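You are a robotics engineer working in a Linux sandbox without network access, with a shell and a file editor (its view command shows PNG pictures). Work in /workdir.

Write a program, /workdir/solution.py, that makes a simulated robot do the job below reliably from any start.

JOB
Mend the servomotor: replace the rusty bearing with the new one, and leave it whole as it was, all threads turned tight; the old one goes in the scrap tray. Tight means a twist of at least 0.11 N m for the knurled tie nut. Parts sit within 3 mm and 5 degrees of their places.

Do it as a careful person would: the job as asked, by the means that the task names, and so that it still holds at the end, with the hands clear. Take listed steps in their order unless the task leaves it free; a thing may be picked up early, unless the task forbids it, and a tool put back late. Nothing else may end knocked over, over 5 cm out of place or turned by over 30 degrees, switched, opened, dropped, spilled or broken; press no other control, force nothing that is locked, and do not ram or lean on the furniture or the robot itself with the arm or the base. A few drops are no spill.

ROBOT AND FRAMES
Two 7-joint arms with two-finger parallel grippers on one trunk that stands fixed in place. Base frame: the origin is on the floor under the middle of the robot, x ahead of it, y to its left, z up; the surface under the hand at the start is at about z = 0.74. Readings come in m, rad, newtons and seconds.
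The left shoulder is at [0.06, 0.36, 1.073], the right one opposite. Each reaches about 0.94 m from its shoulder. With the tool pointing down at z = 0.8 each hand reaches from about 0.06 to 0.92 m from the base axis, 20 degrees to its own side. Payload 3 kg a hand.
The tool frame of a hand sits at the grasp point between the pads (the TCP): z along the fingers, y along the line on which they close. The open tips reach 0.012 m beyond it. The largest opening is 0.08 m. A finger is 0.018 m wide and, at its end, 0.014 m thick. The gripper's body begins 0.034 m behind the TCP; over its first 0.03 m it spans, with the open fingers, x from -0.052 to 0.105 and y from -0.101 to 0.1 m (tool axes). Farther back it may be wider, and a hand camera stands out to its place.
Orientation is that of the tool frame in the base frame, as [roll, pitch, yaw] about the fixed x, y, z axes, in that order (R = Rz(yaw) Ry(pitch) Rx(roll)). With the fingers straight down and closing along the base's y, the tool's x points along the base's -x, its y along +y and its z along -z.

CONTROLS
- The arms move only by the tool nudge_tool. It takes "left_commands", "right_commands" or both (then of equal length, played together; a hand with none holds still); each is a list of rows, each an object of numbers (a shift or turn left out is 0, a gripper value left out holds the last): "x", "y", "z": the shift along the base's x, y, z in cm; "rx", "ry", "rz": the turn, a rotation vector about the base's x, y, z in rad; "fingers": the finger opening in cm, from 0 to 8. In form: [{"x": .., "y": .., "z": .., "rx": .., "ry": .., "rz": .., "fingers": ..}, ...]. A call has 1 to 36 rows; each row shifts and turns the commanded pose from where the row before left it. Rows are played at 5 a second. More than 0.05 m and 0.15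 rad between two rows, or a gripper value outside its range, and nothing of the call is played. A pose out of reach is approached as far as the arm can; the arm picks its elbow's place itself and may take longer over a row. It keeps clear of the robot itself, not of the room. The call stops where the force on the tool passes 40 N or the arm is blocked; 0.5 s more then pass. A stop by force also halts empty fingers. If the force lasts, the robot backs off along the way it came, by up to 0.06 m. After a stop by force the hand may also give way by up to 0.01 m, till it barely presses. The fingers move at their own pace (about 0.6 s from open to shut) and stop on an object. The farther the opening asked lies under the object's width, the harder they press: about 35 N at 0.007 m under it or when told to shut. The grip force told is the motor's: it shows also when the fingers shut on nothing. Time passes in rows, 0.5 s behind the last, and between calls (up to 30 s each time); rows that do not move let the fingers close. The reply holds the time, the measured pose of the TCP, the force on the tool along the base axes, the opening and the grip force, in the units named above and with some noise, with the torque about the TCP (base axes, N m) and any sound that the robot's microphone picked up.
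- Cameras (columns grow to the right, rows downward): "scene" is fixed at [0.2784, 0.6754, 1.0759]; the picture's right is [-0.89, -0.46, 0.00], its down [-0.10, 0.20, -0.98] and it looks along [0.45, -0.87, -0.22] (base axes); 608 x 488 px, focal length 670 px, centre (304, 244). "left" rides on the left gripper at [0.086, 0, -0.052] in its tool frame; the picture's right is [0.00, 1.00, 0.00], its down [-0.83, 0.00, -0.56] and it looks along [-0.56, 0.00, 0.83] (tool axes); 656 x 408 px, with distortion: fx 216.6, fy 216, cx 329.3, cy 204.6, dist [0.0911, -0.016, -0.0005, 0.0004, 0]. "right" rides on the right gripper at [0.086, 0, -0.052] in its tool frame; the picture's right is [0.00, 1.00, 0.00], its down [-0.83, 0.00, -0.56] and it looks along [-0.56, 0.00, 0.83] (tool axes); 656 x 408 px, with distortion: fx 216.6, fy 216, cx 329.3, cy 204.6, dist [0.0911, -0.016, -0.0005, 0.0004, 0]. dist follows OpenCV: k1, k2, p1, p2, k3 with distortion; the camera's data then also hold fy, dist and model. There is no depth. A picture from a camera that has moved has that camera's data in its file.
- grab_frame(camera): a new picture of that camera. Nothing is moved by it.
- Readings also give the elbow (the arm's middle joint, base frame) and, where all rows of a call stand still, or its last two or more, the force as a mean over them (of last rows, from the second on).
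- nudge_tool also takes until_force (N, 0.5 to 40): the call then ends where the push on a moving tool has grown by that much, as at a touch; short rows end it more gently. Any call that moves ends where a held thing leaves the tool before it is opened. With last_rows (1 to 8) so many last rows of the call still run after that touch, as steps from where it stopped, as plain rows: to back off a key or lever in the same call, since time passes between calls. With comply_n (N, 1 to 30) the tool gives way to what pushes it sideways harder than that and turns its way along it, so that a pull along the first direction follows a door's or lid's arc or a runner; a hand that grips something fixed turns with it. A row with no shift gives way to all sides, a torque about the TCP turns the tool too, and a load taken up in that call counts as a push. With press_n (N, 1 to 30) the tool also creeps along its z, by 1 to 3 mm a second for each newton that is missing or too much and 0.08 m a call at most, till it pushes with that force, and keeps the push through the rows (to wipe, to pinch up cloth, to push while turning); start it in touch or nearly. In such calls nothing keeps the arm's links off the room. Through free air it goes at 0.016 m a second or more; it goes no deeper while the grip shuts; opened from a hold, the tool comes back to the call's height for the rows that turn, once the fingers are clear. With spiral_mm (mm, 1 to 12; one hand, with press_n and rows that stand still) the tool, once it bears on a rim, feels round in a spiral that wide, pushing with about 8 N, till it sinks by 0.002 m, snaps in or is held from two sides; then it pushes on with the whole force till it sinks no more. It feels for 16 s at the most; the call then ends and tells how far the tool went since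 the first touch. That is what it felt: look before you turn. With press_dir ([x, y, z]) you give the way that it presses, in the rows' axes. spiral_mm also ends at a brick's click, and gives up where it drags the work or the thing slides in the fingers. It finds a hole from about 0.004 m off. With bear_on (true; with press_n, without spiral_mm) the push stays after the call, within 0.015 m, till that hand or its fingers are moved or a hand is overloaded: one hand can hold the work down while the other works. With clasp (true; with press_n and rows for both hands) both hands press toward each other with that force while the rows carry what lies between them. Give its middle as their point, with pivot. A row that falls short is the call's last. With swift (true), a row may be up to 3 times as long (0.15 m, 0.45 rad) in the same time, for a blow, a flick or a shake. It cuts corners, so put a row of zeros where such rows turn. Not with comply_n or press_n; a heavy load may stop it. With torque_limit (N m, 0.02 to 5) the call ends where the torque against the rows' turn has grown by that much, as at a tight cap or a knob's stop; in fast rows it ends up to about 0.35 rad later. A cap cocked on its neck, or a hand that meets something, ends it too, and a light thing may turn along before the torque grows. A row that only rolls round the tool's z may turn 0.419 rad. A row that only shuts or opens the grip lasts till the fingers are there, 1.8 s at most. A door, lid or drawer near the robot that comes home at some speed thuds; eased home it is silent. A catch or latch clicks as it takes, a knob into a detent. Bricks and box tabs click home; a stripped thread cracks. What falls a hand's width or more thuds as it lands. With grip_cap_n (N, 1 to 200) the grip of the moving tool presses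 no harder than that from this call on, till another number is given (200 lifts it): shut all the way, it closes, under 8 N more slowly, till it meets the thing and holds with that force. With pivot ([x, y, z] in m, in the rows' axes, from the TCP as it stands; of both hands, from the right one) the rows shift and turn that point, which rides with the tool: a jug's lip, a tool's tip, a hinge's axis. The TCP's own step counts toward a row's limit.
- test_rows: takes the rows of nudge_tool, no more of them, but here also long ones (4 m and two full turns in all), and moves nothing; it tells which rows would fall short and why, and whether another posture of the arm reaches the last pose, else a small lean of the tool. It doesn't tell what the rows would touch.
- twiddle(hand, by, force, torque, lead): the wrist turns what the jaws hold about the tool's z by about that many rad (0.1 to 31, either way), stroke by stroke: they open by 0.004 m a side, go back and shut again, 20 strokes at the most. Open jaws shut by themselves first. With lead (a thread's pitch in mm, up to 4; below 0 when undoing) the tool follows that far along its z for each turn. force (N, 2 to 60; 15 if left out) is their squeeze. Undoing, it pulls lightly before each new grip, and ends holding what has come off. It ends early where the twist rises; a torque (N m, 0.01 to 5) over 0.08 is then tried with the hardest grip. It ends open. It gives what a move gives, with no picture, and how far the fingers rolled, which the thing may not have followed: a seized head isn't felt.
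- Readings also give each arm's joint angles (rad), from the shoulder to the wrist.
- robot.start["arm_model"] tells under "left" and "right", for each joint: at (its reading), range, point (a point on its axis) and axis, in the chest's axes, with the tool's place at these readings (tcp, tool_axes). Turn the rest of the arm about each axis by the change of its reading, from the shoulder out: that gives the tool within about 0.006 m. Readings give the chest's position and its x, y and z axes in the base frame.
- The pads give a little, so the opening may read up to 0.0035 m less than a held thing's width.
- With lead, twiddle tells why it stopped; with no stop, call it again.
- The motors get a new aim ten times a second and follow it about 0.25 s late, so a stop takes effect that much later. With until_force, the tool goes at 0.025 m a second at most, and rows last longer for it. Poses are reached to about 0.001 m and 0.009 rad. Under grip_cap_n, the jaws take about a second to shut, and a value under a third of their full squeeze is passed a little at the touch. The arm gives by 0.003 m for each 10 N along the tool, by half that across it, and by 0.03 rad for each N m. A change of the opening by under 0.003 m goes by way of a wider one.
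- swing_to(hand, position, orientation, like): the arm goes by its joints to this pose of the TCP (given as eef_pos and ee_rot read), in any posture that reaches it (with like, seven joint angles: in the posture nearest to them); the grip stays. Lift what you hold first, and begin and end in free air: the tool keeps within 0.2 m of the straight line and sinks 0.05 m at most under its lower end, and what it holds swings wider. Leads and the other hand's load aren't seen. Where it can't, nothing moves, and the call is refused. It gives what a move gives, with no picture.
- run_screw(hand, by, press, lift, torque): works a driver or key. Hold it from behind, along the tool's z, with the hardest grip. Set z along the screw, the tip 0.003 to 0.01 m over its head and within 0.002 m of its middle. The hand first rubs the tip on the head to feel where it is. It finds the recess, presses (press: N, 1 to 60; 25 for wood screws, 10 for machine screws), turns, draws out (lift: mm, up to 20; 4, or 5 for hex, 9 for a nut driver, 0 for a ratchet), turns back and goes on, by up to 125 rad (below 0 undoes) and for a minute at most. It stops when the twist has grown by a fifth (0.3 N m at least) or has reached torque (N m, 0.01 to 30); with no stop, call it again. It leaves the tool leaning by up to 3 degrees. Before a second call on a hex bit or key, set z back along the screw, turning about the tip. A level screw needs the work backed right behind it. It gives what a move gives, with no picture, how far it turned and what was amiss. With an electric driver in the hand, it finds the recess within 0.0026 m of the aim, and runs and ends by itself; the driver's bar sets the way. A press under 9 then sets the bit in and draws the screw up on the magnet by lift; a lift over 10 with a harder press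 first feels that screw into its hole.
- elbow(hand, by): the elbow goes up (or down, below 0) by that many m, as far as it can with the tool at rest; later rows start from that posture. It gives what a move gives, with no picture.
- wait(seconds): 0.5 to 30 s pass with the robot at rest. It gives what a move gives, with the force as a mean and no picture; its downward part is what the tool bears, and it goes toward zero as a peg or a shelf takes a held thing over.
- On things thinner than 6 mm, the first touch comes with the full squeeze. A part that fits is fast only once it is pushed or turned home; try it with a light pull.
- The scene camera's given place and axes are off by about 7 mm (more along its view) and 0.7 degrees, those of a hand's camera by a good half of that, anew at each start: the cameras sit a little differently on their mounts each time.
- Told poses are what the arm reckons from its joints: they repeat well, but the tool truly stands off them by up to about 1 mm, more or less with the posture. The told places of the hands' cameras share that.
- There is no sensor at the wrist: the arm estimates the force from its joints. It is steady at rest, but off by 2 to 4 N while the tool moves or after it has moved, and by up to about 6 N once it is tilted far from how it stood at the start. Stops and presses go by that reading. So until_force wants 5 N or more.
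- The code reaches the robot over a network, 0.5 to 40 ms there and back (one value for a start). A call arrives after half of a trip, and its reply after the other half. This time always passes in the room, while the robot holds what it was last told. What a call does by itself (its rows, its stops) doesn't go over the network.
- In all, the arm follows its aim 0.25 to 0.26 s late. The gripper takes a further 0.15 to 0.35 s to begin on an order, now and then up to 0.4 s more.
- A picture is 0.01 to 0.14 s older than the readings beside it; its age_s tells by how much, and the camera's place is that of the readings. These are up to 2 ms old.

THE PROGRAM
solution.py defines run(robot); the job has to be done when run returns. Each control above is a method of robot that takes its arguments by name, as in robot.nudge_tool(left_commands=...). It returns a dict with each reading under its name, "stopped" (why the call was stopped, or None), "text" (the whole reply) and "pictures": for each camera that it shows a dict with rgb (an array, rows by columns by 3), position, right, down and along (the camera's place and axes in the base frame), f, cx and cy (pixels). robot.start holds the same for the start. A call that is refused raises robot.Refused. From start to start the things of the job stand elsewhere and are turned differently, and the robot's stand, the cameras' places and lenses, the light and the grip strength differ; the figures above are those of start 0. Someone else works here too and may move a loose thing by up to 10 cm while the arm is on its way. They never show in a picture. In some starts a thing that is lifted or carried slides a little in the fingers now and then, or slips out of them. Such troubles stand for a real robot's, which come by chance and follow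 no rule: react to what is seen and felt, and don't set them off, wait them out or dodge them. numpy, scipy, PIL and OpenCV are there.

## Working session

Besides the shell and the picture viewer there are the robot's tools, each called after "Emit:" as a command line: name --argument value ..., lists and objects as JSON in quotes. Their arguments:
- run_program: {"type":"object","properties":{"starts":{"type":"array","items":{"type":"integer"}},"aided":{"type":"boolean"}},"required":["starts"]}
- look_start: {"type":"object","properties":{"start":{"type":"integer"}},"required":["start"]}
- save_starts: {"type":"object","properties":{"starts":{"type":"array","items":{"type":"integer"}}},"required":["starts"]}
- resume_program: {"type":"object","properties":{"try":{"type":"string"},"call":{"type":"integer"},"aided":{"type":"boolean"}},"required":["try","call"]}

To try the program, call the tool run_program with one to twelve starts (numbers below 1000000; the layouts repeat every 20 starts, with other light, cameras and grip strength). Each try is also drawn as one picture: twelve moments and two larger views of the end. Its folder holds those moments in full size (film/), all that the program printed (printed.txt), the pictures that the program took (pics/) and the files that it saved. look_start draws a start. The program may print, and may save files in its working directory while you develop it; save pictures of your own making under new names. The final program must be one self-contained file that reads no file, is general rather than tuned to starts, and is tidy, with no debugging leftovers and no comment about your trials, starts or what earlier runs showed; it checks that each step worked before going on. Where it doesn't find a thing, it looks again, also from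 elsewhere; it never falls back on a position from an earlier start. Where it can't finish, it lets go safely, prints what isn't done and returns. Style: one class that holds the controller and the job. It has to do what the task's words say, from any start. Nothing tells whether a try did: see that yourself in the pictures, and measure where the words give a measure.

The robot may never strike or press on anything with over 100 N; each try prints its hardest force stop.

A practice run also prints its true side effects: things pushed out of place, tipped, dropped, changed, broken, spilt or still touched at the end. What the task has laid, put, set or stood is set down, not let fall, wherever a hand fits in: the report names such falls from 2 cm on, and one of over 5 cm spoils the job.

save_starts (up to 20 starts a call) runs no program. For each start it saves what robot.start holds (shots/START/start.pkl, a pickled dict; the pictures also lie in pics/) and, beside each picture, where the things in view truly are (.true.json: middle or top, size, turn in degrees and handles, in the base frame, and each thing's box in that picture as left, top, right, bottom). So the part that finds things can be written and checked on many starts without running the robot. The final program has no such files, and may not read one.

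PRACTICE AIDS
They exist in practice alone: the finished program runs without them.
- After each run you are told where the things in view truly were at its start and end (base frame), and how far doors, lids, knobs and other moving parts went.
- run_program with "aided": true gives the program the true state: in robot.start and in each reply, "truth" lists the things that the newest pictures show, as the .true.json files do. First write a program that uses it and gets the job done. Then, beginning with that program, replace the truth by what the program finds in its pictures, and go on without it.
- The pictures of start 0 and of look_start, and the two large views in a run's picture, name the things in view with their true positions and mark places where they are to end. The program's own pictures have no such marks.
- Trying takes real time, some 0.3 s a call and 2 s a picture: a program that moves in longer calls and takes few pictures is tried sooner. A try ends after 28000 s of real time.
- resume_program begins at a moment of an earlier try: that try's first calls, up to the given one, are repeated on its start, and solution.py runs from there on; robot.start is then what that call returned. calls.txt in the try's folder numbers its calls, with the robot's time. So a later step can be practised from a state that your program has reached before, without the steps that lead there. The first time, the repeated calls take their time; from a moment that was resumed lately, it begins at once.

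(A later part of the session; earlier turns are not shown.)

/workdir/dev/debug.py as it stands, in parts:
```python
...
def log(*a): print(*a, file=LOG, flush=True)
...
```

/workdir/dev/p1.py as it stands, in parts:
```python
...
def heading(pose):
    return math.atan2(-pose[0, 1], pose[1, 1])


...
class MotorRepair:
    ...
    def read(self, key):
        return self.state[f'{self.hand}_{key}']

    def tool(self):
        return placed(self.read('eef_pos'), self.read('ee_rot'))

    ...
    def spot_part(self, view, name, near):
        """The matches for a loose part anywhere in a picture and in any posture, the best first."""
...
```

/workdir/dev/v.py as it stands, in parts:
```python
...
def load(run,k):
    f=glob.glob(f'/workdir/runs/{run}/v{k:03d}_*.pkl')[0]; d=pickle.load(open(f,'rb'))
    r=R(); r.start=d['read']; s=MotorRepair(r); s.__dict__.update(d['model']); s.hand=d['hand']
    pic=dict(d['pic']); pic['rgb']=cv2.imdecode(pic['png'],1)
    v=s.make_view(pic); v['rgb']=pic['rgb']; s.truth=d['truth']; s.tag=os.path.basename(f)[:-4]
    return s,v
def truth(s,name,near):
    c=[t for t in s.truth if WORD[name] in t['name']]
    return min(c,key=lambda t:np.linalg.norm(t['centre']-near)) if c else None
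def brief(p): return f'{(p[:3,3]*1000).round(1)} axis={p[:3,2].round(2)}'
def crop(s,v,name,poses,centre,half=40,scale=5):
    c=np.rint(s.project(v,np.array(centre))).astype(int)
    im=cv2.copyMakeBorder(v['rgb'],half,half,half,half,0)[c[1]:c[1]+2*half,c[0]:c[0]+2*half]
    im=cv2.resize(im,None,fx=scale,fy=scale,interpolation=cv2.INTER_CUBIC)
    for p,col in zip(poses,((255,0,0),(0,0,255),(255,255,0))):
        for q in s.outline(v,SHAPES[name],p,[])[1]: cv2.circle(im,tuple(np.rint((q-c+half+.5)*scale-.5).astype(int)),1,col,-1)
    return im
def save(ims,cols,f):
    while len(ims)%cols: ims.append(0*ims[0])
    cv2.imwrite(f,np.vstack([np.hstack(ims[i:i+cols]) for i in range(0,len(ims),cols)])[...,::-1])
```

```bash
cd /workdir && cat > dev/sum.py <<'E'
import sys,glob,re
for d in sorted(glob.glob(f'runs/{sys.argv[1]}_start*')):
    if len(sys.argv)>2 and d.split('start')[1] not in sys.argv[2:]: continue
    print('==',d); look=0; n=0
    for i,l in enumerate(open(d+'/log.txt'),1):
        if l.startswith('LOOK'): look=l.split()[1][:4]; n+=1
        if l.startswith('## search'): n=0
        if l.startswith('## DROP'): print(f' L{i} {look}',l[3:].strip())
        if l.startswith('## FOUND'): print(f'    L{i} {look} n={n}',re.sub(r'\s+',' ',l[9:].strip()).replace('true ',''))
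        if l.startswith('## TROUBLE') and 'slipped' not in l: print(f'    L{i} {look} !!',l[11:].strip())
E
python dev/sum.py 020
```

```text
== runs/020_start12
 L195 v019 DROP second nut 6
    L226 v022 n=3 second nut [662.3 259.7 758.5] h=-0 t=1 err=[ 0.3 -0.3 0.5] yaw=-157.0 tilt=0
 L241 v023 DROP cap 4
    L273 v026 n=3 cap [679.2 146.4 750. ] h=110 t=0 err=[ 0.2 0.4 -1. ] yaw=-70.0 tilt=0
 L342 v033 DROP new bearing 1
    L375 v036 n=3 new bearing [615.9 174.2 752.4] h=0 t=1 err=[-0.1 0.2 0.4] yaw=-75.0 tilt=0
 L408 v039 DROP spacer 7
    L442 v042 n=3 spacer [645.5 112. 742.8] h=0 t=1 err=[ 0.5 0. -0.2] yaw=-37.0 tilt=180
 L475 v045 DROP cap 2
    L514 v049 n=4 cap [656. 87.8 754.3] h=99 t=9 err=[ 1. 0.8 -3.7] yaw=-82.0 tilt=16
== runs/020_start13
 L195 v019 DROP second nut 1
    L227 v022 n=3 second nut [606.5 -23.5 749.5] h=-0 t=1 err=[0.5 0.5 0.5] yaw=-69.0 tilt=0
 L242 v023 DROP cap 6
    L272 v026 n=3 cap [710. 82.1 759.3] h=102 t=1 err=[ 0. 1.1 -0.7] yaw=-78.0 tilt=0
 L287 v027 DROP spacer 5
    L319 v030 n=3 spacer [579.7 99.7 743. ] h=0 t=0 err=[ 0.7 0.7 -0. ] yaw=-88.0 tilt=180
== runs/020_start14
 L127 v016 DROP first nut 5
    L160 v019 n=3 first nut [539.8 345.2 749.6] h=-153 t=94 err=[0.8 0.2 1.6] yaw=24.0 tilt=90
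 L217 v020 DROP second nut 0
    L249 v023 n=3 second nut [629.5 166.8 750.3] h=180 t=180 err=[ 0.5 -0.2 1.3] yaw=86.0 tilt=180
    L298 v027 n=3 cap [578.7 82.4 812.8] h=67 t=0 err=[ 0.7 -0.6 -0.2] yaw=-113.0 tilt=0
    L518 v057 !! the new bearing is nowhere to be seen
    L644 v076 !! the new bearing is nowhere to be seen
    L770 v095 !! the new bearing is nowhere to be seen
    L833 v104 !! the left hand does not reach that far
    L896 v113 !! the left hand does not reach that far
== runs/020_start15
 L195 v019 DROP second nut 3
    L227 v022 n=3 second nut [664.4 159.5 748.4] h=51 t=90 err=[-0.6 0.5 0.4] yaw=-128.0 tilt=90
 L268 v026 DROP spacer 8
    L300 v029 n=3 spacer [572.5 275.2 751.6] h=0 t=1 err=[ 0.5 0.2 -0.4] yaw=-86.0 tilt=0
 L317 v030 DROP rusty bearing 0
    L350 v033 n=3 rusty bearing [ 650.9 -202.5 747.1] h=0 t=0 err=[-0.1 0.5 0.1] yaw=-78.0 tilt=0
 L384 v036 DROP new bearing 3
    L417 v039 n=3 new bearing [621.3 124.7 743.2] h=0 t=0 err=[0.3 0.7 0.2] yaw=-82.0 tilt=0
 L501 v048 DROP first nut 2
    L533 v051 n=3 first nut [625.6 351.8 758.1] h=0 t=1 err=[0.6 0.8 0.1] yaw=-139.0 tilt=0
 L625 v055 DROP second nut 7
    L658 v058 n=3 second nut [435.5 -0.7 747.4] h=84 t=87 err=[-0.5 0.3 -0.6] yaw=-93.0 tilt=90
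    L710 v063 n=3 second nut [416.2 -0.3 749.2] h=-0 t=1 err=[0.2 0.7 0.2] yaw=45.0 tilt=0
== runs/020_start16
 L59 v013 DROP pulley 1
    L90 v016 n=3 pulley [558.2 148.4 757.8] h=0 t=2 err=[ 0.2 -0.6 -0.2] yaw=-107.0 tilt=0
 L270 v026 DROP spacer 2
    L304 v029 n=3 spacer [501.4 190.3 751.5] h=0 t=2 err=[ 0.4 -0.7 -0.5] yaw=-87.0 tilt=0
 L425 v042 DROP first nut 2
    L458 v045 n=3 first nut [577.8 139.7 757. ] h=-96 t=86 err=[ 0.8 -0.3 -0. ] yaw=-97.0 tilt=90
    L506 v050 n=3 first nut [420.8 -20.7 747.9] h=-261 t=88 err=[-0.2 -0.7 -0.1] yaw=100.0 tilt=90
 L514 v050 DROP first nut 3
    L547 v053 n=3 first nut [420.7 -21.5 747.4] h=-263 t=88 err=[-0.3 -0.5 -0.6] yaw=99.0 tilt=90
 L561 v054 DROP first nut 7
    L593 v057 n=3 first nut [403.4 -54.9 748.6] h=-20 t=90 err=[0.4 0.1 0.6] yaw=159.0 tilt=90
    L640 v062 n=3 first nut [418.3 -24. 747.7] h=87 t=88 err=[-0.7 -1. -0.3] yaw=-90.0 tilt=90
    L688 v066 n=3 first nut [416.4 -25.8 749.3] h=-0 t=1 err=[ 0.4 -0.8 0.3] yaw=99.0 tilt=0
 L776 v069 DROP second nut 0
    L809 v072 n=3 second nut [628.2 143.8 758.2] h=-0 t=1 err=[ 0.2 -0.2 0.2] yaw=-158.0 tilt=0
== runs/020_start17
 L128 v016 DROP first nut 2
    L161 v019 n=3 first nut [590.6 377.9 758.6] h=0 t=1 err=[ 0.6 -0.1 0.6] yaw=-140.0 tilt=0
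 L218 v020 DROP second nut 9
    L267 v025 n=5 second nut [675.5 289.7 759.1] h=0 t=0 err=[ 0.5 -0.3 1.1] yaw=-146.0 tilt=0
 L304 v028 DROP spacer 1
    L335 v031 !! the left hand was stopped on its way
    L372 v035 n=4 spacer [769.2 205.6 748.7] h=-20 t=96 err=[ 0.2 -0.4 0.7] yaw=163.0 tilt=90
    L439 v042 !! the fingers met something beside the spacer
    L451 v043 !! the fingers met something beside the spacer
    L490 v047 n=3 spacer [769.7 206.1 748.6] h=-18 t=92 err=[0.7 0.1 0.6] yaw=163.0 tilt=90
    L504 v048 !! something is in the way of the spacer
    L544 v052 n=3 spacer [ 480.8 -148.5 747.9] h=-89 t=90 err=[ 0.8 0.5 -0.1] yaw=90.0 tilt=90
    L556 v053 !! something is in the way of the spacer
    L596 v057 n=3 spacer [ 481.2 -149.6 748.5] h=-81 t=90 err=[0.2 0.4 0.5] yaw=-82.0 tilt=90
    L610 v058 !! something is in the way of the spacer
== runs/020_start18
 L127 v016 DROP first nut 7
    L160 v019 n=3 first nut [526.1 212.9 758. ] h=-20 t=91 err=[ 0.1 -0.1 1. ] yaw=-22.0 tilt=90
 L218 v020 DROP second nut 2
    L249 v023 n=3 second nut [592.5 32.7 749. ] h=-6 t=91 err=[ 0.5 -0.3 1. ] yaw=174.0 tilt=90
 L264 v024 DROP cap 6
    L296 v027 n=3 cap [613.8 140.6 759.3] h=-13 t=0 err=[ 0.8 -0.4 -0.7] yaw=166.0 tilt=0
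 L311 v028 DROP spacer 4
    L343 v031 n=3 spacer [520.6 102.2 743.3] h=-0 t=0 err=[0.6 0.2 0.3] yaw=-151.0 tilt=0
 L438 v041 DROP cap 0
    L470 v044 n=3 cap [592.5 78. 750.4] h=-3 t=0 err=[ 0.5 -0. -0.6] yaw=177.0 tilt=0
    L539 v051 n=3 first nut [419.2 55.7 748.3] h=89 t=87 err=[ 0.2 -0.3 0.3] yaw=90.0 tilt=90
    L587 v055 n=3 first nut [416.4 51.1 749.5] h=-0 t=1 err=[0.4 0.1 0.5] yaw=-105.0 tilt=0
 L674 v058 DROP second nut 3
    L706 v061 n=3 second nut [591.4 31.3 749.1] h=-8 t=90 err=[0.4 0.3 1.1] yaw=173.0 tilt=90
    L753 v066 n=3 second nut [419.5 50.7 748.4] h=89 t=90 err=[ 0.5 -0.3 0.4] yaw=90.0 tilt=90
    L801 v070 n=3 second nut [417.9 50.7 749.4] h=0 t=1 err=[ 0.9 -0.3 0.4] yaw=-177.0 tilt=0
    L810 v070 !! the left hand does not reach that far
    L837 v073 !! the left hand does not reach that far
    L864 v076 !! the left hand does not reach that far
    L891 v079 !! the left hand does not reach that far
== runs/020_start19
 L248 v025 DROP spacer 0
    L281 v028 n=3 spacer [515.9 331.5 751.9] h=-0 t=1 err=[ 0.9 -0.5 -0.1] yaw=-85.0 tilt=0
 L326 v032 DROP new bearing 2
    L359 v035 n=3 new bearing [526.9 195.9 743. ] h=-0 t=1 err=[ 0.9 -0.1 0. ] yaw=-78.0 tilt=0
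 L366 v035 DROP new bearing 9
    L572 v061 !! the new bearing is nowhere to be seen
    L732 v083 !! the new bearing is nowhere to be seen
    L893 v105 !! the new bearing is nowhere to be seen
== runs/020_start2
 L58 v013 DROP pulley 7
    L88 v016 n=3 pulley [558.9 231.1 758.1] h=0 t=2 err=[-0.1 0.1 0.1] yaw=-131.0 tilt=0
 L214 v020 DROP second nut 3
    L246 v023 n=3 second nut [687.1 72.5 749.8] h=180 t=179 err=[0.1 0.5 0.8] yaw=-71.0 tilt=180
 L262 v024 DROP cap 0
    L295 v027 n=3 cap [640. 225.2 759.2] h=89 t=0 err=[ 0. 0.2 -0.8] yaw=-91.0 tilt=0
 L416 v040 DROP cap 6
    L576 v061 !! the cap is nowhere to be seen
    L735 v082 !! the cap is nowhere to be seen
    L893 v103 !! the cap is nowhere to be seen
    L1051 v124 !! the cap is nowhere to be seen
== runs/020_start3
 L127 v016 DROP first nut 5
    L159 v019 n=3 first nut [508.4 121.7 749.3] h=-118 t=91 err=[ 0.4 -0.3 1.3] yaw=-118.0 tilt=90
 L268 v026 DROP spacer 3
    L307 v029 n=3 spacer [529. -60. 816.7] h=109 t=3 err=[ 0. -0. 0.7] yaw=-69.0 tilt=0
 L344 v033 DROP rusty bearing 2
    L385 v036 n=3 rusty bearing [528.4 -60.7 810. ] h=109 t=0 err=[-0.6 -0.7 1. ] yaw=-74.0 tilt=0
 L471 v045 DROP cap 4
    L506 v048 n=3 cap [597.4 80. 750.8] h=95 t=1 err=[ 0.4 0. -0.2] yaw=-85.0 tilt=0
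    L576 v055 n=3 first nut [420.2 98.9 748.9] h=-259 t=91 err=[ 0.2 -0.1 0.9] yaw=99.0 tilt=90
    L624 v059 n=3 first nut [418.3 99.6 750. ] h=-0 t=1 err=[ 0.3 -0.4 1. ] yaw=-80.0 tilt=0
```

```bash
cd /workdir && cat > dev/lg.sh <<'E'
#!/bin/sh
# lg.sh RUN ranges
sed -n "$2" /workdir/runs/$1/log.txt | sed "s/grip_cap_n/cap/; s/ g=[-0-9.]*//; s/'until_force': //; s/{'cap': 200} //; s/stopped in row \([0-9]*\) ([a-z]* hand): /STOP\1 /; s/the force on the tool changed by as much as was asked.*one/touch/; s/true //; s/  */ /g" | cut -c1-${3:-190}
E
chmod +x dev/lg.sh; dev/lg.sh 020_start14 '256,268p;355,392p' | grep -v "SPOT"; echo; dev/lg.sh 020_start18 '786,812p' | grep -v "SPOT\|MATCH"
```

```text
LOOK v024_hover
 MATCH track stand q=0.60 [579. 82.4 740.6] h=67 t=0 err=[ 1. -0.6 -44.4] yaw=-113.0 tilt=0
 PLAN cap [579. 82.4 818.6] [-23. 0.] 0.071 crowd 0.01
pick t=324.0 p=[579.1 82.3 863.7] e=[ 0.1 -0.1 0.2] yaw=-23 pitch=-0 F=[-1.8, -1.2, 0.3] w=0.071 q7=0.112 
pick {10} t=326.4 p=[578.8 82.2 818.7] e=[-0.2 -0.2 0.1] yaw=-23 pitch=-0 F=[-0.3, -1.5, -1.2] w=0.071 q7=0.115 
pick t=328.0 p=[578.8 82.3 818.6] e=[-0.2 -0.1 0. ] yaw=-23 pitch=-0 F=[-0.6, -1.6, -1.4] w=0.0576 q7=0.115 
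pick {15} t=329.3 p=[578.9 82.3 830.7] e=[-0.1 -0.1 0.1] yaw=-23 pitch=-0 F=[-0.6, -0.7, -4.8] w=0.0576 q7=0.115 
pick t=331.4 p=[578.6 82.7 886.2] e=[0. 0. 0.] yaw=-23 pitch=-0 F=[-0.7, -0.1, -2.2] w=0.0 q7=0.112 STOP4 the held thing left the tool; the commanded pose is now the measured one 
## TROUBLE the cap slipped out of the fingers
make_safe t=332.6 p=[578.6 82.7 886.2] e=[0. 0. 0.] yaw=-23 pitch=-0 F=[-1.0, -0.1, -2.4] w=0.008 q7=0.112 
## search cap
search t=334.1 p=[578.6 82.8 910. ] e=[-0.2 0.2 -0.6] yaw=-0 pitch=0 F=[-2.2, -0.8, -3.1] w=0.008 q7=0.483 
search t=335.8 p=[578.7 82.8 910. ] e=[-0.1 0.2 -0.6] yaw=-0 pitch=0 F=[-2.1, -0.6, -3.2] w=0.08 q7=0.482 
 MATCH track stand q=0.68 [578.9 81.5 740.6] h=67 t=0 err=[ 0.9 -1.5 -44.4] yaw=-113.0 tilt=0
 PLAN rusty bearing [578.9 81.5 816.6] [7. 0.] 0.035 crowd 0.0
pick t=408.9 p=[578.8 80.7 863.5] e=[-0.1 -0.8 0. ] yaw=8 pitch=-0 F=[1.0, 1.0, 0.7] w=0.0346 q7=0.885 
pick {10} t=411.5 p=[578.8 81.1 817.1] e=[-0.1 -0.4 0.5] yaw=8 pitch=-0 F=[0.4, 0.0, 1.3] w=0.0346 q7=0.902 
pick t=412.6 p=[579. 81.4 817.4] e=[ 0.1 -0.1 0.8] yaw=8 pitch=-0 F=[0.0, 2.1, 1.2] w=0.0208 q7=0.902 
pick {15} t=413.9 p=[579.1 81.3 828.4] e=[ 0.2 -0.2 -0.2] yaw=8 pitch=-0 F=[1.9, 0.9, -0.7] w=0.0208 q7=0.897 
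pick t=415.2 p=[578.5 80.8 886.1] e=[-0.4 -0.7 0.5] yaw=8 pitch=-0 F=[-0.3, 0.4, -1.4] w=0.0208 q7=0.864 
bring t=417.5 p=[ 663.8 -210.6 886.2] e=[-0.9 -0.8 0.6] yaw=10 pitch=-0 F=[1.2, -0.3, -0.2] w=0.0208 q7=0.349 
bring t=419.0 p=[ 664.3 -210.3 788.7] e=[-0.4 -0.5 0.3] yaw=11 pitch=-0 F=[0.9, 1.1, 0.1] w=0.0208 q7=0.433 
LOOK v035_bring
 GRASP rusty bearing [0.2 0. 7.1] slid=-0.2 lean=-0 err=[ 1.2 -0.4 0.6] yaw=-113.0 tilt=0
 MATCH track tray q=0.53 [ 664.4 -208.6 740.6] h=111 t=0 err=[ -0.6 2.4 -11.4] yaw=-69.0 tilt=0
bring t=419.9 p=[ 664. -208.9 780.5] e=[-0.6 -0.3 0.3] yaw=11 pitch=-0 F=[-0.3, 1.0, -0.1] w=0.0208 q7=0.433 
lower {7} t=421.2 p=[ 664.3 -209.2 761.6] e=[-0.3 -0.6 0.4] yaw=11 pitch=-0 F=[0.4, -0.5, -0.1] w=0.0208 q7=0.445 
lower {6} t=423.0 p=[ 664.3 -209.4 756.1] e=[-0.3 -0.8 6.9] yaw=11 pitch=-0 F=[0.8, 0.9, 0.8] w=0.0208 q7=0.445 STOP6 the force on the tool changed by as much as was asked; the commanded pos
let_go t=424.1 p=[ 664.3 -209.4 756.2] e=[-0.3 -0.8 0.1] yaw=11 pitch=-0 F=[1.5, 0.7, 0.8] w=0.0349 q7=0.445 
let_go t=425.5 p=[ 664.8 -208.8 791.1] e=[ 0.2 -0.2 0. ] yaw=11 pitch=-0 F=[0.4, 0.7, 0.2] w=0.0349 q7=0.419 
LOOK v036_set_down
 MATCH set_down rusty bearing q=0.72 [ 664.3 -209. 748.1] h=101 t=0 err=[ 0.3 -1. 1.1] yaw=-113.0 tilt=0
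## STEP put_on new bearing
withdraw t=426.7 p=[ 664.4 -208.9 886. ] e=[-0.3 -0.2 0.4] yaw=11 pitch=-0 F=[-0.8, 1.4, -0.6] w=0.0349 q7=0.337 
withdraw t=429.2 p=[ 469.6 -399.7 1010.3] e=[-0.4 0.3 -0.3] yaw=-0 pitch=-0 F=[0.9, 0.6, 0.1] w=0.0349 q7=-0.302 
 PLAN new bearing [619.2 239.1 765.1] [1. 0.] 0.035 crowd 0.0
hover t=430.4 p=[ 469.7 400.1 1010.4] e=[-0.3 0.1 -0.2] yaw=-0 pitch=0 F=[0.2, -0.2, -2.3] w=0.0346 q7=-0.021 
hover t=432.3 p=[618.6 238.8 884.4] e=[-0.6 -0.3 -1.2] yaw=1 pitch=0 F=[-2.1, -0.2, -1.5] w=0.0346 q7=0.206 
hover t=433.8 p=[618.7 239.1 799.4] e=[-0.5 -0. -0.7] yaw=1 pitch=0 F=[-1.8, -1.1, 0.1] w=0.0346 q7=0.202 
LOOK v037_hover
 MATCH find new bearing q=0.28 [617.7 243.6 759.1] h=-79 t=0 err=[ 7.7 -3.4 -0.9] yaw=-124.0 tilt=90
## search new bearing
search t=435.5 p=[618.7 238.4 910.8] e=[-0.5 -0.7 0.2] yaw=-0 pitch=0 F=[-0.6, 0.2, -1.0] w=0.0346 q7=0.206 
search t=436.6 p=[618.9 238.7 910.7] e=[-0.3 -0.4 0.1] yaw=0 pitch=0 F=[-1.0, -0.7, -1.9] w=0.0797 q7=0.204 
LOOK v038_search
search t=441.3 p=[619.2 238.5 910.6] e=[ 0. -0.6 0. ] yaw=-92 pitch=0 F=[-0.5, -0.2, -3.0] w=0.0797 q7=-1.332 
search t=442.0 p=[619.2 238.5 910.6] e=[ 0. -0.6 0. ] yaw=-92 pitch=0 F=[-0.9, -0.4, -3.0] w=0.0797 q7=-1.33 
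LOOK v039_search

 PLAN second nut [418.1 51.5 757.4] [-10. 0.] 0.03 crowd 0.0
hover t=856.1 p=[418.2 51.2 886.1] e=[0.5 0.4 0.7] yaw=-100 pitch=0 F=[1.7, 0.2, -0.5] w=0.03 q7=-0.173 
hover t=859.2 p=[418.3 52.2 885.5] e=[0.2 0.7 0.1] yaw=-10 pitch=0 F=[1.7, -0.1, -0.7] w=0.03 q7=1.386 
hover t=860.7 p=[417.5 51.9 792.6] e=[-0.6 0.4 0.2] yaw=-10 pitch=0 F=[2.0, 0.9, 0.1] w=0.03 q7=1.424 
LOOK v070_hover
## FOUND second nut [417.9 50.7 749.4] h=0 t=1 err=[ 0.9 -0.3 0.4] yaw=-177.0 tilt=0
 PLAN second nut [417.9 50.7 756.9] [-10. 0.] 0.03 crowd 0.0
pick t=863.1 p=[418.2 50.6 792.3] e=[ 0.3 -0.1 -0.2] yaw=-10 pitch=0 F=[1.8, 0.2, 0.0] w=0.03 q7=1.424 
pick {10} t=865.2 p=[417.6 50.8 757.8] e=[-0.3 0.1 0.9] yaw=-10 pitch=0 F=[1.0, -0.5, -0.1] w=0.03 q7=1.438 ['nut -177.0 0.749 0']
pick t=866.3 p=[417.6 50.9 757.7] e=[-0.3 0.2 0.8] yaw=-10 pitch=0 F=[1.2, 0.1, -0.8] w=0.0163 q7=1.438 ['nut -177.0 0.75 0']
pick {15} t=867.6 p=[417.3 51.1 769.8] e=[-0.6 0.4 0.9] yaw=-10 pitch=0 F=[-0.1, 1.1, -0.1] w=0.0163 q7=1.435 ['nut -177.0 0.762 0']
pick t=868.9 p=[418.5 51. 886.1] e=[0.6 0.3 0.7] yaw=-10 pitch=0 F=[0.5, 0.1, -1.6] w=0.0163 q7=1.384 ['nut -177.0 0.878 0']
bring t=870.8 p=[558.6 -77.4 886. ] e=[-13.2 12.5 0.6] yaw=-15 pitch=0 F=[1.2, -0.1, -2.2] w=0.0163 q7=1.114 ['nut 178.0 0.878 0']
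bring t=871.5 p=[559.5 -77.6 884.6] e=[-12.3 12.3 23.4] yaw=-15 pitch=0 F=[0.9, 0.7, -1.7] w=0.0163 q7=1.11 ['nut 178.0 0.877 0']
## TROUBLE the left hand does not reach that far
make_safe t=872.2 p=[559.6 -77.5 884.7] e=[-12.2 12.4 -0.7] yaw=-15 pitch=0 F=[0.9, 0.5, -1.8] w=0.0163 q7=1.11 ['nut 178.0 0.877 0']
bring t=874.5 p=[632.3 265.4 885.7] e=[0.1 1.1 0.3] yaw=-11 pitch=0 F=[1.0, 0.0, -1.7] w=0.0163 q7=0.737 ['nut -178.0 0.877 0']
```

View /workdir/runs/020_start14/film.png

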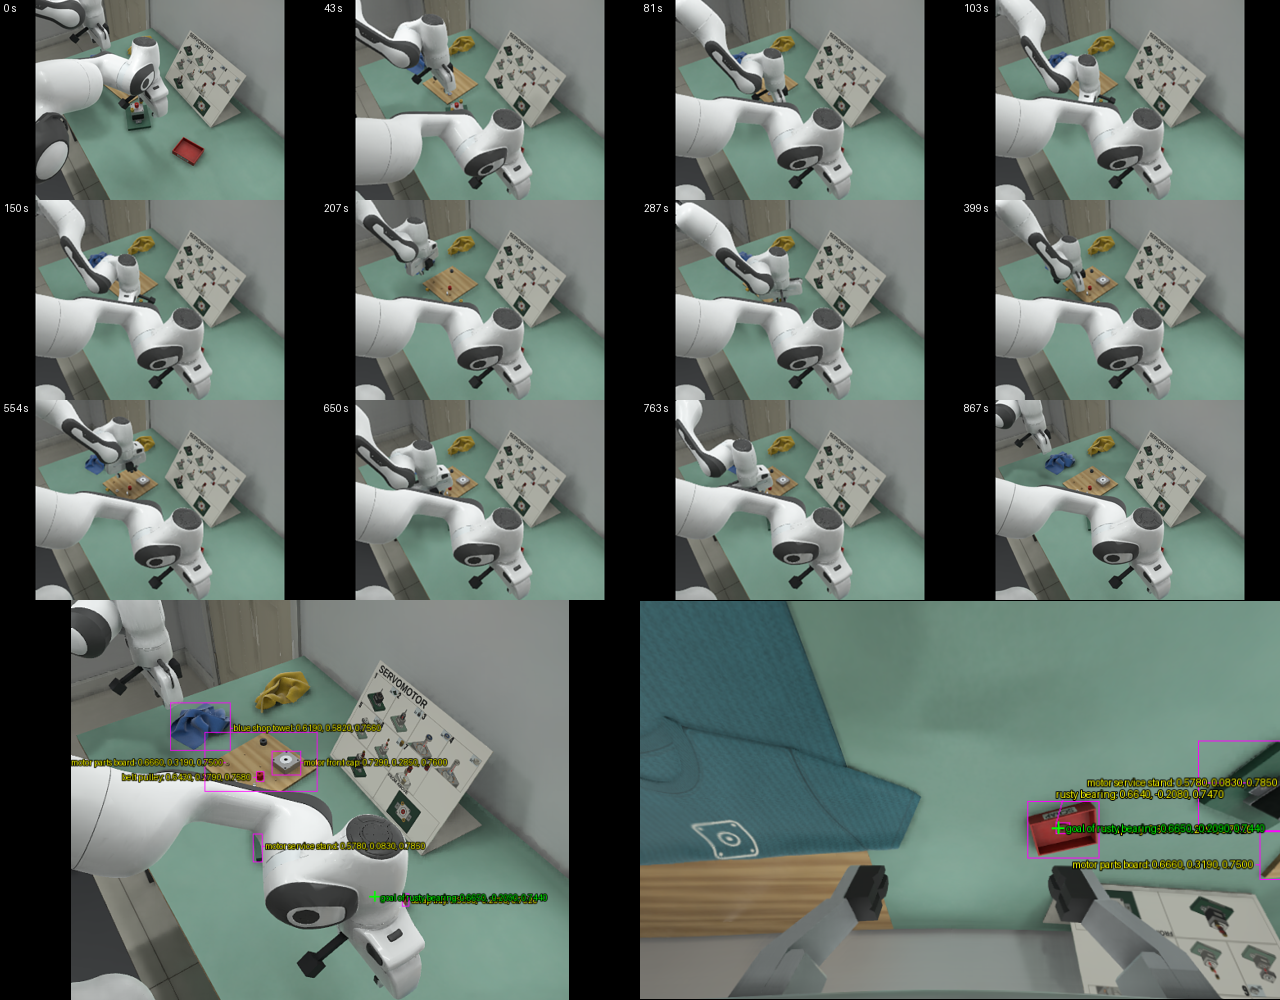

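```bash
cd /workdir && cat > dev/t_a.py <<'E'
exec(open('/workdir/dev/v.py').read())
np.set_printoptions(suppress=True,precision=2)
for k in (40,47,49,50,51,54,55,58,61,62,63,66,67,70,71,72,73):
    s,v=load('020_start18',k); print(k,s.tag[5:],np.array(s.read('joint angles')),np.array(s.read('elbow')),np.array(s.read('eef_pos')),round(math.degrees(heading(s.tool()))))
ims=[]
for run,name,ks,half in (('020_start14','new bearing',(37,38,39,40,41),40),('020_start19','new bearing',(36,37,38,39,40),40),('020_start2','cap',(41,42,43,44,45),80)):
    for k in ks:
        s,v=load(run,k); t=truth(s,name,s.tool()[:3,3])
        if not t: print(run,k,'not in view'); ims.append(np.zeros((240,240,3),np.uint8)); continue
        r=s.spot_part(v,name,np.array(t['centre']))
        print(run,k,s.tag[5:],t['centre'],t['yaw'],t['tilt'],[(brief(p),round(float(q),2)) for p,q in r[:1]])
        ims.append(crop(s,v,name,[p for p,q in r[:1]],t['centre'],half,120/half))
save(ims,5,'pics/a.png')
E
python dev/t_a.py
```

```text
40 confirm_seated [ 0.65  0.58  0.1   1.81 -0.09  0.75  0.53] [0.25 0.21 1.29] [ 0.54 -0.08  0.86] -16
47 hover [ 0.03  0.38  0.23  2.42 -0.23  0.37 -1.45] [0.25 0.34 1.34] [0.53 0.22 0.8 ] -110
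49 search [ 0.35  0.06  0.36  2.48 -0.04  0.61  0.74] [0.14 0.3  1.38] [0.42 0.05 0.91] 0
50 hover [ 0.35  0.38  0.3   2.48 -0.34  0.33 -0.61] [0.23 0.27 1.34] [0.41 0.06 0.79] -90
51 hover [ 0.24  0.4   0.39  2.46 -0.47  0.34 -2.08] [0.24 0.28 1.33] [0.42 0.06 0.79] -179
54 hover [ 2.64 -0.82 -2.06  2.37 -1.23  0.75 -0.22] [0.32 0.42 1.26] [0.41 0.05 0.79] -100
55 hover [ 2.75 -0.7  -2.16  2.38 -1.11  0.64  1.29] [0.31 0.39 1.28] [0.42 0.05 0.79] -10
58 hover [ 2.6  -1.28 -1.76  1.84 -1.33  1.31 -0.45] [0.37 0.45 1.15] [0.59 0.04 0.86] -97
61 hover [ 2.6  -1.27 -1.77  1.84 -1.32  1.32 -0.49] [0.37 0.45 1.15] [0.59 0.04 0.86] -99
62 hover [ 2.6  -1.27 -1.77  1.84 -1.32  1.32 -0.49] [0.37 0.45 1.15] [0.59 0.04 0.86] -99
63 lay_on_mat [ 2.51 -1.08 -1.9   2.35 -1.41  1.01  1.58] [0.34 0.47 1.2 ] [0.42 0.05 0.8 ] 0
66 hover [ 2.42 -1.35 -1.81  2.35 -1.59  1.25 -1.52] [0.35 0.5  1.12] [0.41 0.05 0.79] -179
67 lay_on_mat [ 2.48 -1.12 -1.85  2.5  -1.95  1.17  1.95] [0.34 0.48 1.19] [0.41 0.05 0.8 ] 0
70 hover [ 2.43 -1.33 -1.82  2.34 -1.56  1.22  1.42] [0.35 0.5  1.13] [0.42 0.05 0.79] -10
71 bring [ 2.12 -1.44 -1.78  1.98 -1.53  1.32  0.74] [0.29 0.59 1.1 ] [0.63 0.27 0.8 ] -11
72 set_down [ 2.13 -1.37 -1.82  1.98 -1.48  1.26  0.74] [0.29 0.58 1.12] [0.63 0.26 0.8 ] -11
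73 hover [ 2.13 -1.37 -1.82  1.98 -1.48  1.26  0.75] [0.29 0.58 1.12] [0.63 0.26 0.8 ] -10
020_start14 37 hover [0.61, 0.247, 0.76] -124.0 90 [('[611.2 246.9 760.6] axis=[ 0.83 -0.55  0.  ]', 0.57)]
020_start14 38 search [0.61, 0.247, 0.76] -124.0 90 [('[611.7 248.1 760.6] axis=[ 0.26 -0.97  0.  ]', 0.36)]
020_start14 39 search [0.61, 0.247, 0.76] -124.0 90 [('[611.9 246.5 760.6] axis=[ 0.91 -0.41  0.  ]', 0.42)]
020_start14 40 search [0.61, 0.247, 0.76] -124.0 90 [('[691.8 597.2 751.6] axis=[ 0.92 -0.39  0.  ]', 0.43)]
020_start14 41 search [0.61, 0.247, 0.76] -124.0 90 [('[609.3 245.7 760.6] axis=[ 0.82 -0.58  0.  ]', 0.38)]
020_start19 36 search [0.595, 0.217, 0.748] -50.0 150 [('[601.3 219.4 743.5] axis=[0. 0. 1.]', 0.67)]
020_start19 37 hover [0.595, 0.217, 0.748] -50.0 150 [('[598.7 213.1 751. ] axis=[ 0.72 -0.7   0.  ]', 0.55)]
020_start19 38 hover [0.595, 0.217, 0.748] -50.0 150 [('[598.5 213.6 743.5] axis=[0. 0. 1.]', 0.36)]
020_start19 39 search [0.595, 0.217, 0.748] -50.0 150 [('[508.8  92.  813. ] axis=[1.   0.09 0.  ]', 0.34)]Traceback (most recent call last):
  File "/workdir/dev/t_a.py", line 12, in <module>
    ims.append(crop(s,v,name,[p for p,q in r[:1]],t['centre'],half,120/half))
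               ~~~~^^^^^^^^^^^^^^^^^^^^^^^^^^^^^^^^^^^^^^^^^^^^^^^^^^^^^^^^^
  File "<string>", line 21, in crop
cv2.error: OpenCV(4.12.0) /io/opencv/modules/imgproc/src/resize.cpp:4208: error: (-215:Assertion failed) !ssize.empty() in function 'resize'
```

View /workdir/pics/a.png

```text
The path /workdir/pics/a.png does not exist. Please provide a valid path.
```

```bash
cd /workdir && sed -i 's/    c=np.rint(s.project(v,np.array(centre))).astype(int)/    c=np.clip(np.rint(s.project(v,np.array(centre))).astype(int),0,(655,407))/' dev/v.py && python dev/t_a.py | tail -6
```

```text
020_start19 40 search [0.595, 0.217, 0.748] -50.0 150 [('[597.2 215.8 751. ] axis=[ 1.   -0.01  0.  ]', 0.64)]
020_start2 41 search [0.7, 0.047, 0.76] 48.0 157 [('[703.8  55.2 749.6] axis=[0. 0. 1.]', 0.4)]
020_start2 42 search [0.7, 0.047, 0.76] 48.0 157 [('[708.   43.4 749.6] axis=[ 0. -0. -1.]', 0.51)]
020_start2 43 search [0.7, 0.047, 0.76] 48.0 157 [('[ 860.3 -104.   749.6] axis=[ 0. -0. -1.]', 0.38)]
020_start2 44 search [0.7, 0.047, 0.76] 48.0 157 [('[600.9 -43.9 811.6] axis=[ 0. -0. -1.]', 0.38)]
020_start2 45 search [0.7, 0.047, 0.76] 48.0 157 [('[ 887.7 -130.   749.6] axis=[ 0. -0. -1.]', 0.37)]
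```

View /workdir/pics/a.png

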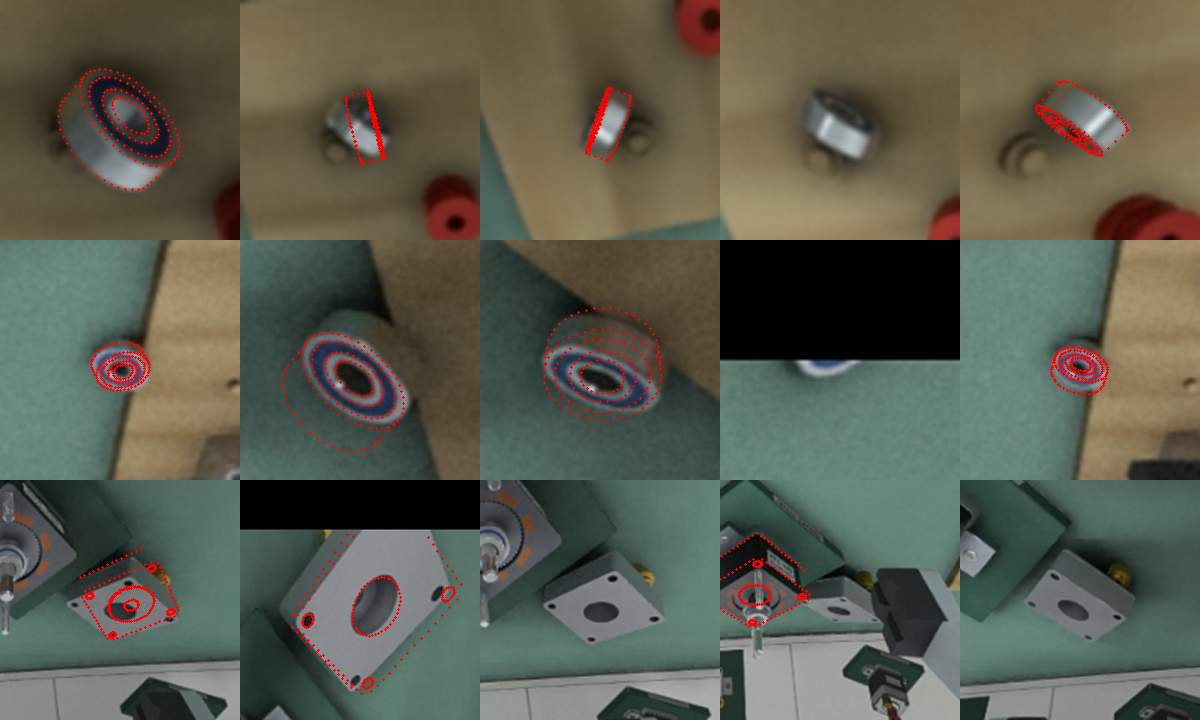

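```bash
cd /workdir && dev/lg.sh 020_start17 '304,345p;420,452p;488,505p' 175 | grep -v "SPOT\|MATCH"; echo; dev/lg.sh 020_start15 '313,319p;350,370p' 175 | grep -v "SPOT\|MATCH"; cat runs/020_start15/printed.txt | head; python - <<'E'
import pickle,glob
for run in ('020_start17','020_start16'):
    seen=None
    for f in sorted(glob.glob(f'/workdir/runs/{run}/v*.pkl')):
        for t in pickle.load(open(f,'rb'))['truth']:
            if 'leaflet' in t['name']: seen=t
    print(run,seen)
E
```

```text
## DROP spacer 1
bring t=369.2 p=[532.9 258.8 885.1] e=[0. 0. 0.] yaw=-7 pitch=0 F=[-0.4, 0.7, 0.5] w=0.0 q7=0.086 
## TROUBLE the spacer slipped out of the fingers
make_safe t=370.3 p=[532.9 258.8 885. ] e=[ 0. 0. -0.1] yaw=-7 pitch=0 F=[-0.6, 0.5, 0.3] w=0.0081 q7=0.086 
## search spacer
search t=371.4 p=[533.1 258.3 910. ] e=[ 0.4 -0.5 -0.1] yaw=-0 pitch=-0 F=[-1.2, 1.0, -0.8] w=0.0081 q7=0.209 
search t=373.1 p=[533.1 258.3 910. ] e=[ 0.4 -0.5 -0.1] yaw=0 pitch=-0 F=[-1.2, 1.3, -1.0] w=0.0797 q7=0.216 
LOOK v029_search
search t=377.4 p=[533.1 258.1 910. ] e=[ 0.4 -0.7 -0.1] yaw=-92 pitch=-0 F=[-1.7, 2.1, -1.2] w=0.0797 q7=-1.388 
search t=378.2 p=[533.1 258.1 910. ] e=[ 0.4 -0.7 -0.1] yaw=-92 pitch=-0 F=[-1.9, 2.3, -1.2] w=0.0797 q7=-1.386 
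LOOK v030_search
 PLAN spacer [771.9 208.2 753.1] [-117. 0.] 0.029 crowd 0.0
hover t=380.4 p=[533.1 258.1 910. ] e=[ 0.2 -0.4 -0. ] yaw=-92 pitch=-0 F=[-1.7, 2.0, -1.4] w=0.0289 q7=-1.386 
hover t=383.5 p=[772.5 208.8 885.7] e=[0.6 0.6 0.6] yaw=-27 pitch=-0 F=[-1.3, 0.5, -0.3] w=0.0289 q7=-0.297 
hover t=385.0 p=[772.4 208.6 788.4] e=[0.5 0.4 0.3] yaw=-27 pitch=-0 F=[-0.9, 0.3, -0.2] w=0.0289 q7=-0.298 
LOOK v031_hover
 PLAN spacer [771.2 210.2 753.1] [-105. 0.] 0.029 crowd 0.0
hover t=387.8 p=[772.1 208.3 884.5] e=[-0.1 -0.1 -0.6] yaw=-27 pitch=-0 F=[-1.7, 2.3, 0.2] w=0.0289 q7=-0.307 
hover t=390.3 p=[771.7 210.2 884.5] e=[ 0.5 -0. -0.6] yaw=-105 pitch=-0 F=[-1.7, 1.1, -0.9] w=0.0289 q7=-1.562 
hover t=391.7 p=[771.3 209.5 789. ] e=[ 0.1 -0.7 0.9] yaw=-105 pitch=-0 F=[-1.8, 0.9, 0.1] w=0.0289 q7=-1.546 STOP5 the force on the tool passed its limit at 40 N (the reading
## TROUBLE the left hand was stopped on its way
make_safe t=392.8 p=[770.9 210. 787.9] e=[-0.4 0.5 -1.1] yaw=-105 pitch=-0 F=[-2.1, 1.9, -0.4] w=0.037 q7=-1.546 
make_safe t=394.3 p=[770.6 209.8 883.8] e=[-0.7 0.3 -1.3] yaw=-105 pitch=-0 F=[-2.0, 0.3, -0.5] w=0.037 q7=-1.555 
## search spacer
search t=398.0 p=[532.9 258.6 909.4] e=[ 0.2 -0.2 -0.7] yaw=-0 pitch=-0 F=[0.0, 0.3, -1.6] w=0.037 q7=0.197 
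search t=399.8 p=[533. 258.6 909.4] e=[ 0.3 -0.2 -0.7] yaw=-0 pitch=-0 F=[0.0, 0.4, -1.5] w=0.0799 q7=0.197 
LOOK v032_search
search t=404.1 p=[532.6 259. 909.5] e=[-0.1 0.2 -0.6] yaw=-92 pitch=-0 F=[-0.1, 0.1, -1.1] w=0.0799 q7=-1.398 
bring t=465.8 p=[538.4 104.3 856.6] e=[ 0.1 0.7 -0.6] yaw=15 pitch=-0 F=[-1.1, 1.4, -0.1] w=0.0208 q7=0.799 
slip_on {7} t=469.7 p=[539. 103.5 815.8] e=[ 0.7 -0.1 5.6] yaw=15 pitch=-0 F=[0.2, 0.9, -1.5] w=0.0208 q7=0.813 STOP16 the force on the tool changed by as much as was asked; t
let_go t=470.8 p=[539.1 103.5 815.8] e=[ 0.8 -0.1 0. ] yaw=15 pitch=-0 F=[0.4, 1.2, -1.1] w=0.0348 q7=0.813 
let_go t=472.1 p=[538.2 104.4 850.6] e=[-0.1 0.8 -0.2] yaw=15 pitch=-0 F=[-0.7, 1.9, -0.9] w=0.0348 q7=0.801 
LOOK v041_confirm_seated
## STEP put_on spacer
 PLAN spacer [770.8 209.8 753.1] [-110. 0.] 0.029 crowd 0.0
hover t=473.3 p=[538.1 104.2 850.5] e=[-0.1 0.2 -0.2] yaw=15 pitch=-0 F=[-0.9, 1.9, -0.8] w=0.0286 q7=0.801 
hover t=474.2 p=[538.6 103.7 885.3] e=[ 0.4 -0.3 0.2] yaw=16 pitch=-0 F=[-1.1, 0.7, -0.9] w=0.0286 q7=0.792 
hover t=478.7 p=[770.6 208.8 885.2] e=[-0.2 -1. 0.1] yaw=-111 pitch=-0 F=[-0.9, 1.5, 0.4] w=0.0286 q7=-1.56 
hover t=480.2 p=[770.7 209.7 789.1] e=[-0.1 -0.1 1. ] yaw=-111 pitch=-0 F=[-0.6, 1.3, 0.2] w=0.0286 q7=-1.545 
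LOOK v042_hover
 PLAN spacer [771. 210.9 753.1] [-110. 0.] 0.029 crowd 0.0
pick t=481.4 p=[770.7 209.7 789.3] e=[-0.3 -1.2 0.7] yaw=-110 pitch=-0 F=[-0.7, 1.4, -0.3] w=0.0286 q7=-1.536 
pick {10} t=483.1 p=[771. 210.4 770.2] e=[-0. -0.5 17.1] yaw=-110 pitch=-0 F=[-0.1, 2.6, -0.4] w=0.0286 q7=-1.536 STOP6 the force on the tool changed by as much as was asked; 
## TROUBLE the fingers met something beside the spacer
make_safe t=484.4 p=[771. 210.3 770.6] e=[-0. -0.6 0.4] yaw=-110 pitch=-0 F=[0.5, 2.5, -0.6] w=0.0367 q7=-1.536 
make_safe t=486.1 p=[770.4 210.7 884.8] e=[-0.6 -0.2 -0.3] yaw=-110 pitch=-0 F=[-1.4, 0.6, -0.8] w=0.0367 q7=-1.555 
 PLAN spacer [771. 210.9 753.1] [-110. 0.] 0.023 crowd 45.65
hover t=487.3 p=[770.7 210.6 885.8] e=[-0.3 -0.3 0.7] yaw=-110 pitch=-0 F=[-1.4, 0.7, -0.4] w=0.0227 q7=-1.555 
hover t=488.0 p=[770.7 210.6 885.9] e=[-0.3 -0.3 0.8] yaw=-110 pitch=-0 F=[-1.5, 0.8, -0.5] w=0.0227 q7=-1.555 
hover t=489.5 p=[770.6 210.7 788.8] e=[-0.4 -0.2 0.7] yaw=-110 pitch=-0 F=[-1.5, 0.8, -0.8] w=0.0227 q7=-1.538 
LOOK v043_hover
 PLAN spacer [771. 210.6 753.1] [-109. 0.] 0.023 crowd 45.77
pick t=490.7 p=[771.1 210. 789. ] e=[ 0.1 -0.6 0.6] yaw=-110 pitch=-0 F=[-0.8, 1.5, -0.7] w=0.0227 q7=-1.529 
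pick {10} t=493.1 p=[772. 210.8 758.3] e=[1. 0.2 5.2] yaw=-109 pitch=-0 F=[-0.8, 2.5, 0.4] w=0.0227 q7=-1.529 STOP8 the force on the tool changed by as much as was asked; the 
## TROUBLE the fingers met something beside the spacer
make_safe t=494.0 p=[771.2 209.8 758.5] e=[ 0.2 -0.8 0.2] yaw=-109 pitch=-0 F=[-0.7, 1.6, 0.0] w=0.0308 q7=-1.525 
## FOUND spacer [769.7 206.1 748.6] h=-18 t=92 err=[0.7 0.1 0.6] yaw=163.0 tilt=90
 PLAN spacer [771.1 210.4 755.5] [-108. 20.] 0.023 crowd 67.18
pick t=520.9 p=[771.8 211.6 885.1] e=[0.2 0.8 0. ] yaw=-107 pitch=-0 F=[0.1, 0.9, -1.1] w=0.0227 q7=-1.504 
pick t=522.7 p=[771.1 210.8 885.1] e=[0. 0.4 0. ] yaw=-109 pitch=20 F=[-0.9, 1.1, -1.3] w=0.0227 q7=-1.307 
pick t=524.2 p=[770.8 211.8 790.2] e=[-0.3 1.4 -0.2] yaw=-109 pitch=20 F=[-0.2, 0.6, -0.4] w=0.0227 q7=-1.248 
pick {10} t=526.2 p=[771.2 211.5 755.1] e=[ 0.1 1.1 -0.4] yaw=-109 pitch=20 F=[-0.9, 0.5, -0.8] w=0.0227 q7=-1.23 
pick t=527.3 p=[771.1 211.4 755. ] e=[ 0. 1. -0.5] yaw=-109 pitch=20 F=[-1.3, 0.3, -0.6] w=0.0149 q7=-1.23 
pick {15} t=528.6 p=[771.2 212.2 767.5] e=[0.1 1.8 0. ] yaw=-109 pitch=20 F=[-1.8, -0.9, -0.2] w=0.0149 q7=-1.237 
pick t=530.0 p=[770.7 211.6 884.8] e=[-0.4 1.2 -0.3] yaw=-109 pitch=20 F=[-0.6, 1.0, -0.3] w=0.0149 q7=-1.309 
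lay_on_mat t=533.4 p=[416.3 -48.1 884.5] e=[ 1.5 1.9 -0.6] yaw=0 pitch=22 F=[-0.7, 0.8, -1.4] w=0.0149 q7=0.654 
lay_on_mat t=534.9 p=[413.7 -50.5 799.9] e=[-1.1 -0.5 0.3] yaw=-0 pitch=22 F=[-1.3, 1.8, -0.9] w=0.0149 q7=0.639 
LOOK v048_lay_on_mat
 GRASP spacer [-7.3 0. 3.6] slid=-0.6 lean=112 err=[-0.9 0.5 1.9] yaw=-75.0 tilt=92
lower {7} t=536.9 p=[414.1 -50.1 776.4] e=[-0.1 0.2 16.3] yaw=-0 pitch=22 F=[-0.6, 1.5, 0.0] w=0.0149 q7=0.634 STOP7 the force on the tool changed by as much as was asked; the
## TROUBLE something is in the way of the spacer
make_safe t=538.6 p=[413.9 -50.1 885.3] e=[-0.3 0.2 0.2] yaw=-0 pitch=22 F=[-0.1, 1.2, -0.4] w=0.0149 q7=0.658 

pick t=377.1 p=[655.5 -20.4 815.7] e=[-0. -0.1 0.1] yaw=13 pitch=0 F=[-0.4, 0.8, 0.3] w=0.0206 q7=0.62 
pick {15} t=378.5 p=[655.9 -20.5 827.5] e=[ 0.4 -0.2 -0.1] yaw=13 pitch=0 F=[-0.9, 0.0, -2.3] w=0.0206 q7=0.613 
pick t=379.8 p=[656.1 -20.6 884.6] e=[ 0.6 -0.3 0. ] yaw=13 pitch=0 F=[0.1, 0.0, -0.8] w=0.0206 q7=0.583 
bring t=381.3 p=[ 650.5 -201.1 884.7] e=[ 0.2 -0.2 0.1] yaw=13 pitch=0 F=[0.1, -0.1, -1.2] w=0.0206 q7=0.328 
## DROP rusty bearing 0
bring t=383.6 p=[ 650.9 -201.4 786.7] e=[0. 0. 0.] yaw=13 pitch=0 F=[-0.1, -1.2, -0.7] w=0.0 q7=0.419 
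## TROUBLE the rusty bearing slipped out of the fingers
## FOUND rusty bearing [ 650.9 -202.5 747.1] h=0 t=0 err=[-0.1 0.5 0.1] yaw=-78.0 tilt=0
 PLAN rusty bearing [ 650.9 -202.5 756.6] [10. 0.] 0.035 crowd 0.0
pick t=404.9 p=[ 650.9 -202.2 792.1] e=[0. 0.3 0.4] yaw=10 pitch=0 F=[0.1, -0.4, -1.8] w=0.0354 q7=0.454 
pick {10} t=407.1 p=[ 650.8 -202.4 756.6] e=[-0.1 0.1 0. ] yaw=10 pitch=0 F=[-0.6, 0.3, -0.4] w=0.0354 q7=0.475 
pick t=408.2 p=[ 650.8 -202.4 756.5] e=[-0.1 0.1 -0.1] yaw=10 pitch=0 F=[-0.2, 0.1, -0.1] w=0.0205 q7=0.475 
pick {15} t=409.5 p=[ 650.8 -203.1 768.4] e=[-0.1 -0.6 -0.2] yaw=10 pitch=0 F=[-0.1, 1.3, -1.8] w=0.0202 q7=0.464 
pick t=410.8 p=[ 650.4 -203.2 884.6] e=[-0.5 -0.7 0. ] yaw=10 pitch=0 F=[0.5, -0.4, -2.5] w=0.02 q7=0.372 
bring t=411.5 p=[ 650.7 -201.2 884.6] e=[ 0.4 -0.3 0. ] yaw=12 pitch=0 F=[-0.4, 0.3, -1.2] w=0.02 q7=0.342 
bring t=413.1 p=[ 650.3 -200.9 789.4] e=[ 0. 0. -0.1] yaw=12 pitch=-0 F=[-0.7, -0.5, -1.5] w=0.02 q7=0.419 
LOOK v034_bring
 GRASP rusty bearing [-0.1 0. 9.8] slid=0.4 lean=0 err=[-0.6 1.1 -0.4] yaw=-76.0 tilt=0
bring t=413.9 p=[ 649.2 -201.2 781.5] e=[-0.5 0.3 -0.4] yaw=12 pitch=-0 F=[-1.4, -0.1, -0.8] w=0.02 q7=0.424 
lower {7} t=415.3 p=[ 649.4 -201.9 762.8] e=[-0.3 -0.4 -0.1] yaw=12 pitch=-0 F=[-0.9, -0.8, -1.3] w=0.02 q7=0.45 
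lower {6} t=416.8 p=[ 649.6 -202.1 757.2] e=[-0.1 -0.6 6.3] yaw=12 pitch=-0 F=[-1.4, 0.2, -0.8] w=0.02 q7=0.452 STOP5 the force on the tool changed by as much as was asked; th
let_go t=417.9 p=[ 649.6 -202.1 757.2] e=[-0.1 -0.6 0. ] yaw=12 pitch=-0 F=[-1.3, 0.1, -0.8] w=0.035 q7=0.452 
let_go t=419.2 p=[ 649.6 -201.9 792. ] e=[-0.1 -0.4 -0.2] yaw=12 pitch=-0 F=[-0.8, -1.1, -2.9] w=0.035 q7=0.424 
LOOK v035_set_down
## STEP put_on new bearing
withdraw t=420.4 p=[ 649.6 -201.7 884.3] e=[-0. 0. -0.3] yaw=12 pitch=-0 F=[-0.4, -0.4, -1.3] w=0.035 q7=0.335 
The servomotor is mended.
t 939.4 looks 69 drops 6
020_start17 {'name': 'servomotor leaflet', 'centre': [0.913, 0.053, 0.873], 'size': [0.42, 0.193, 0.265], 'yaw': -99.0, 'tilt': 0, 'foot_top_z': [0.74, 1.005]}
020_start16 {'name': 'servomotor leaflet', 'centre': [0.859, -0.068, 0.873], 'size': [0.42, 0.193, 0.265], 'yaw': -91.0, 'tilt': 0, 'foot_top_z': [0.74, 1.005]}
```

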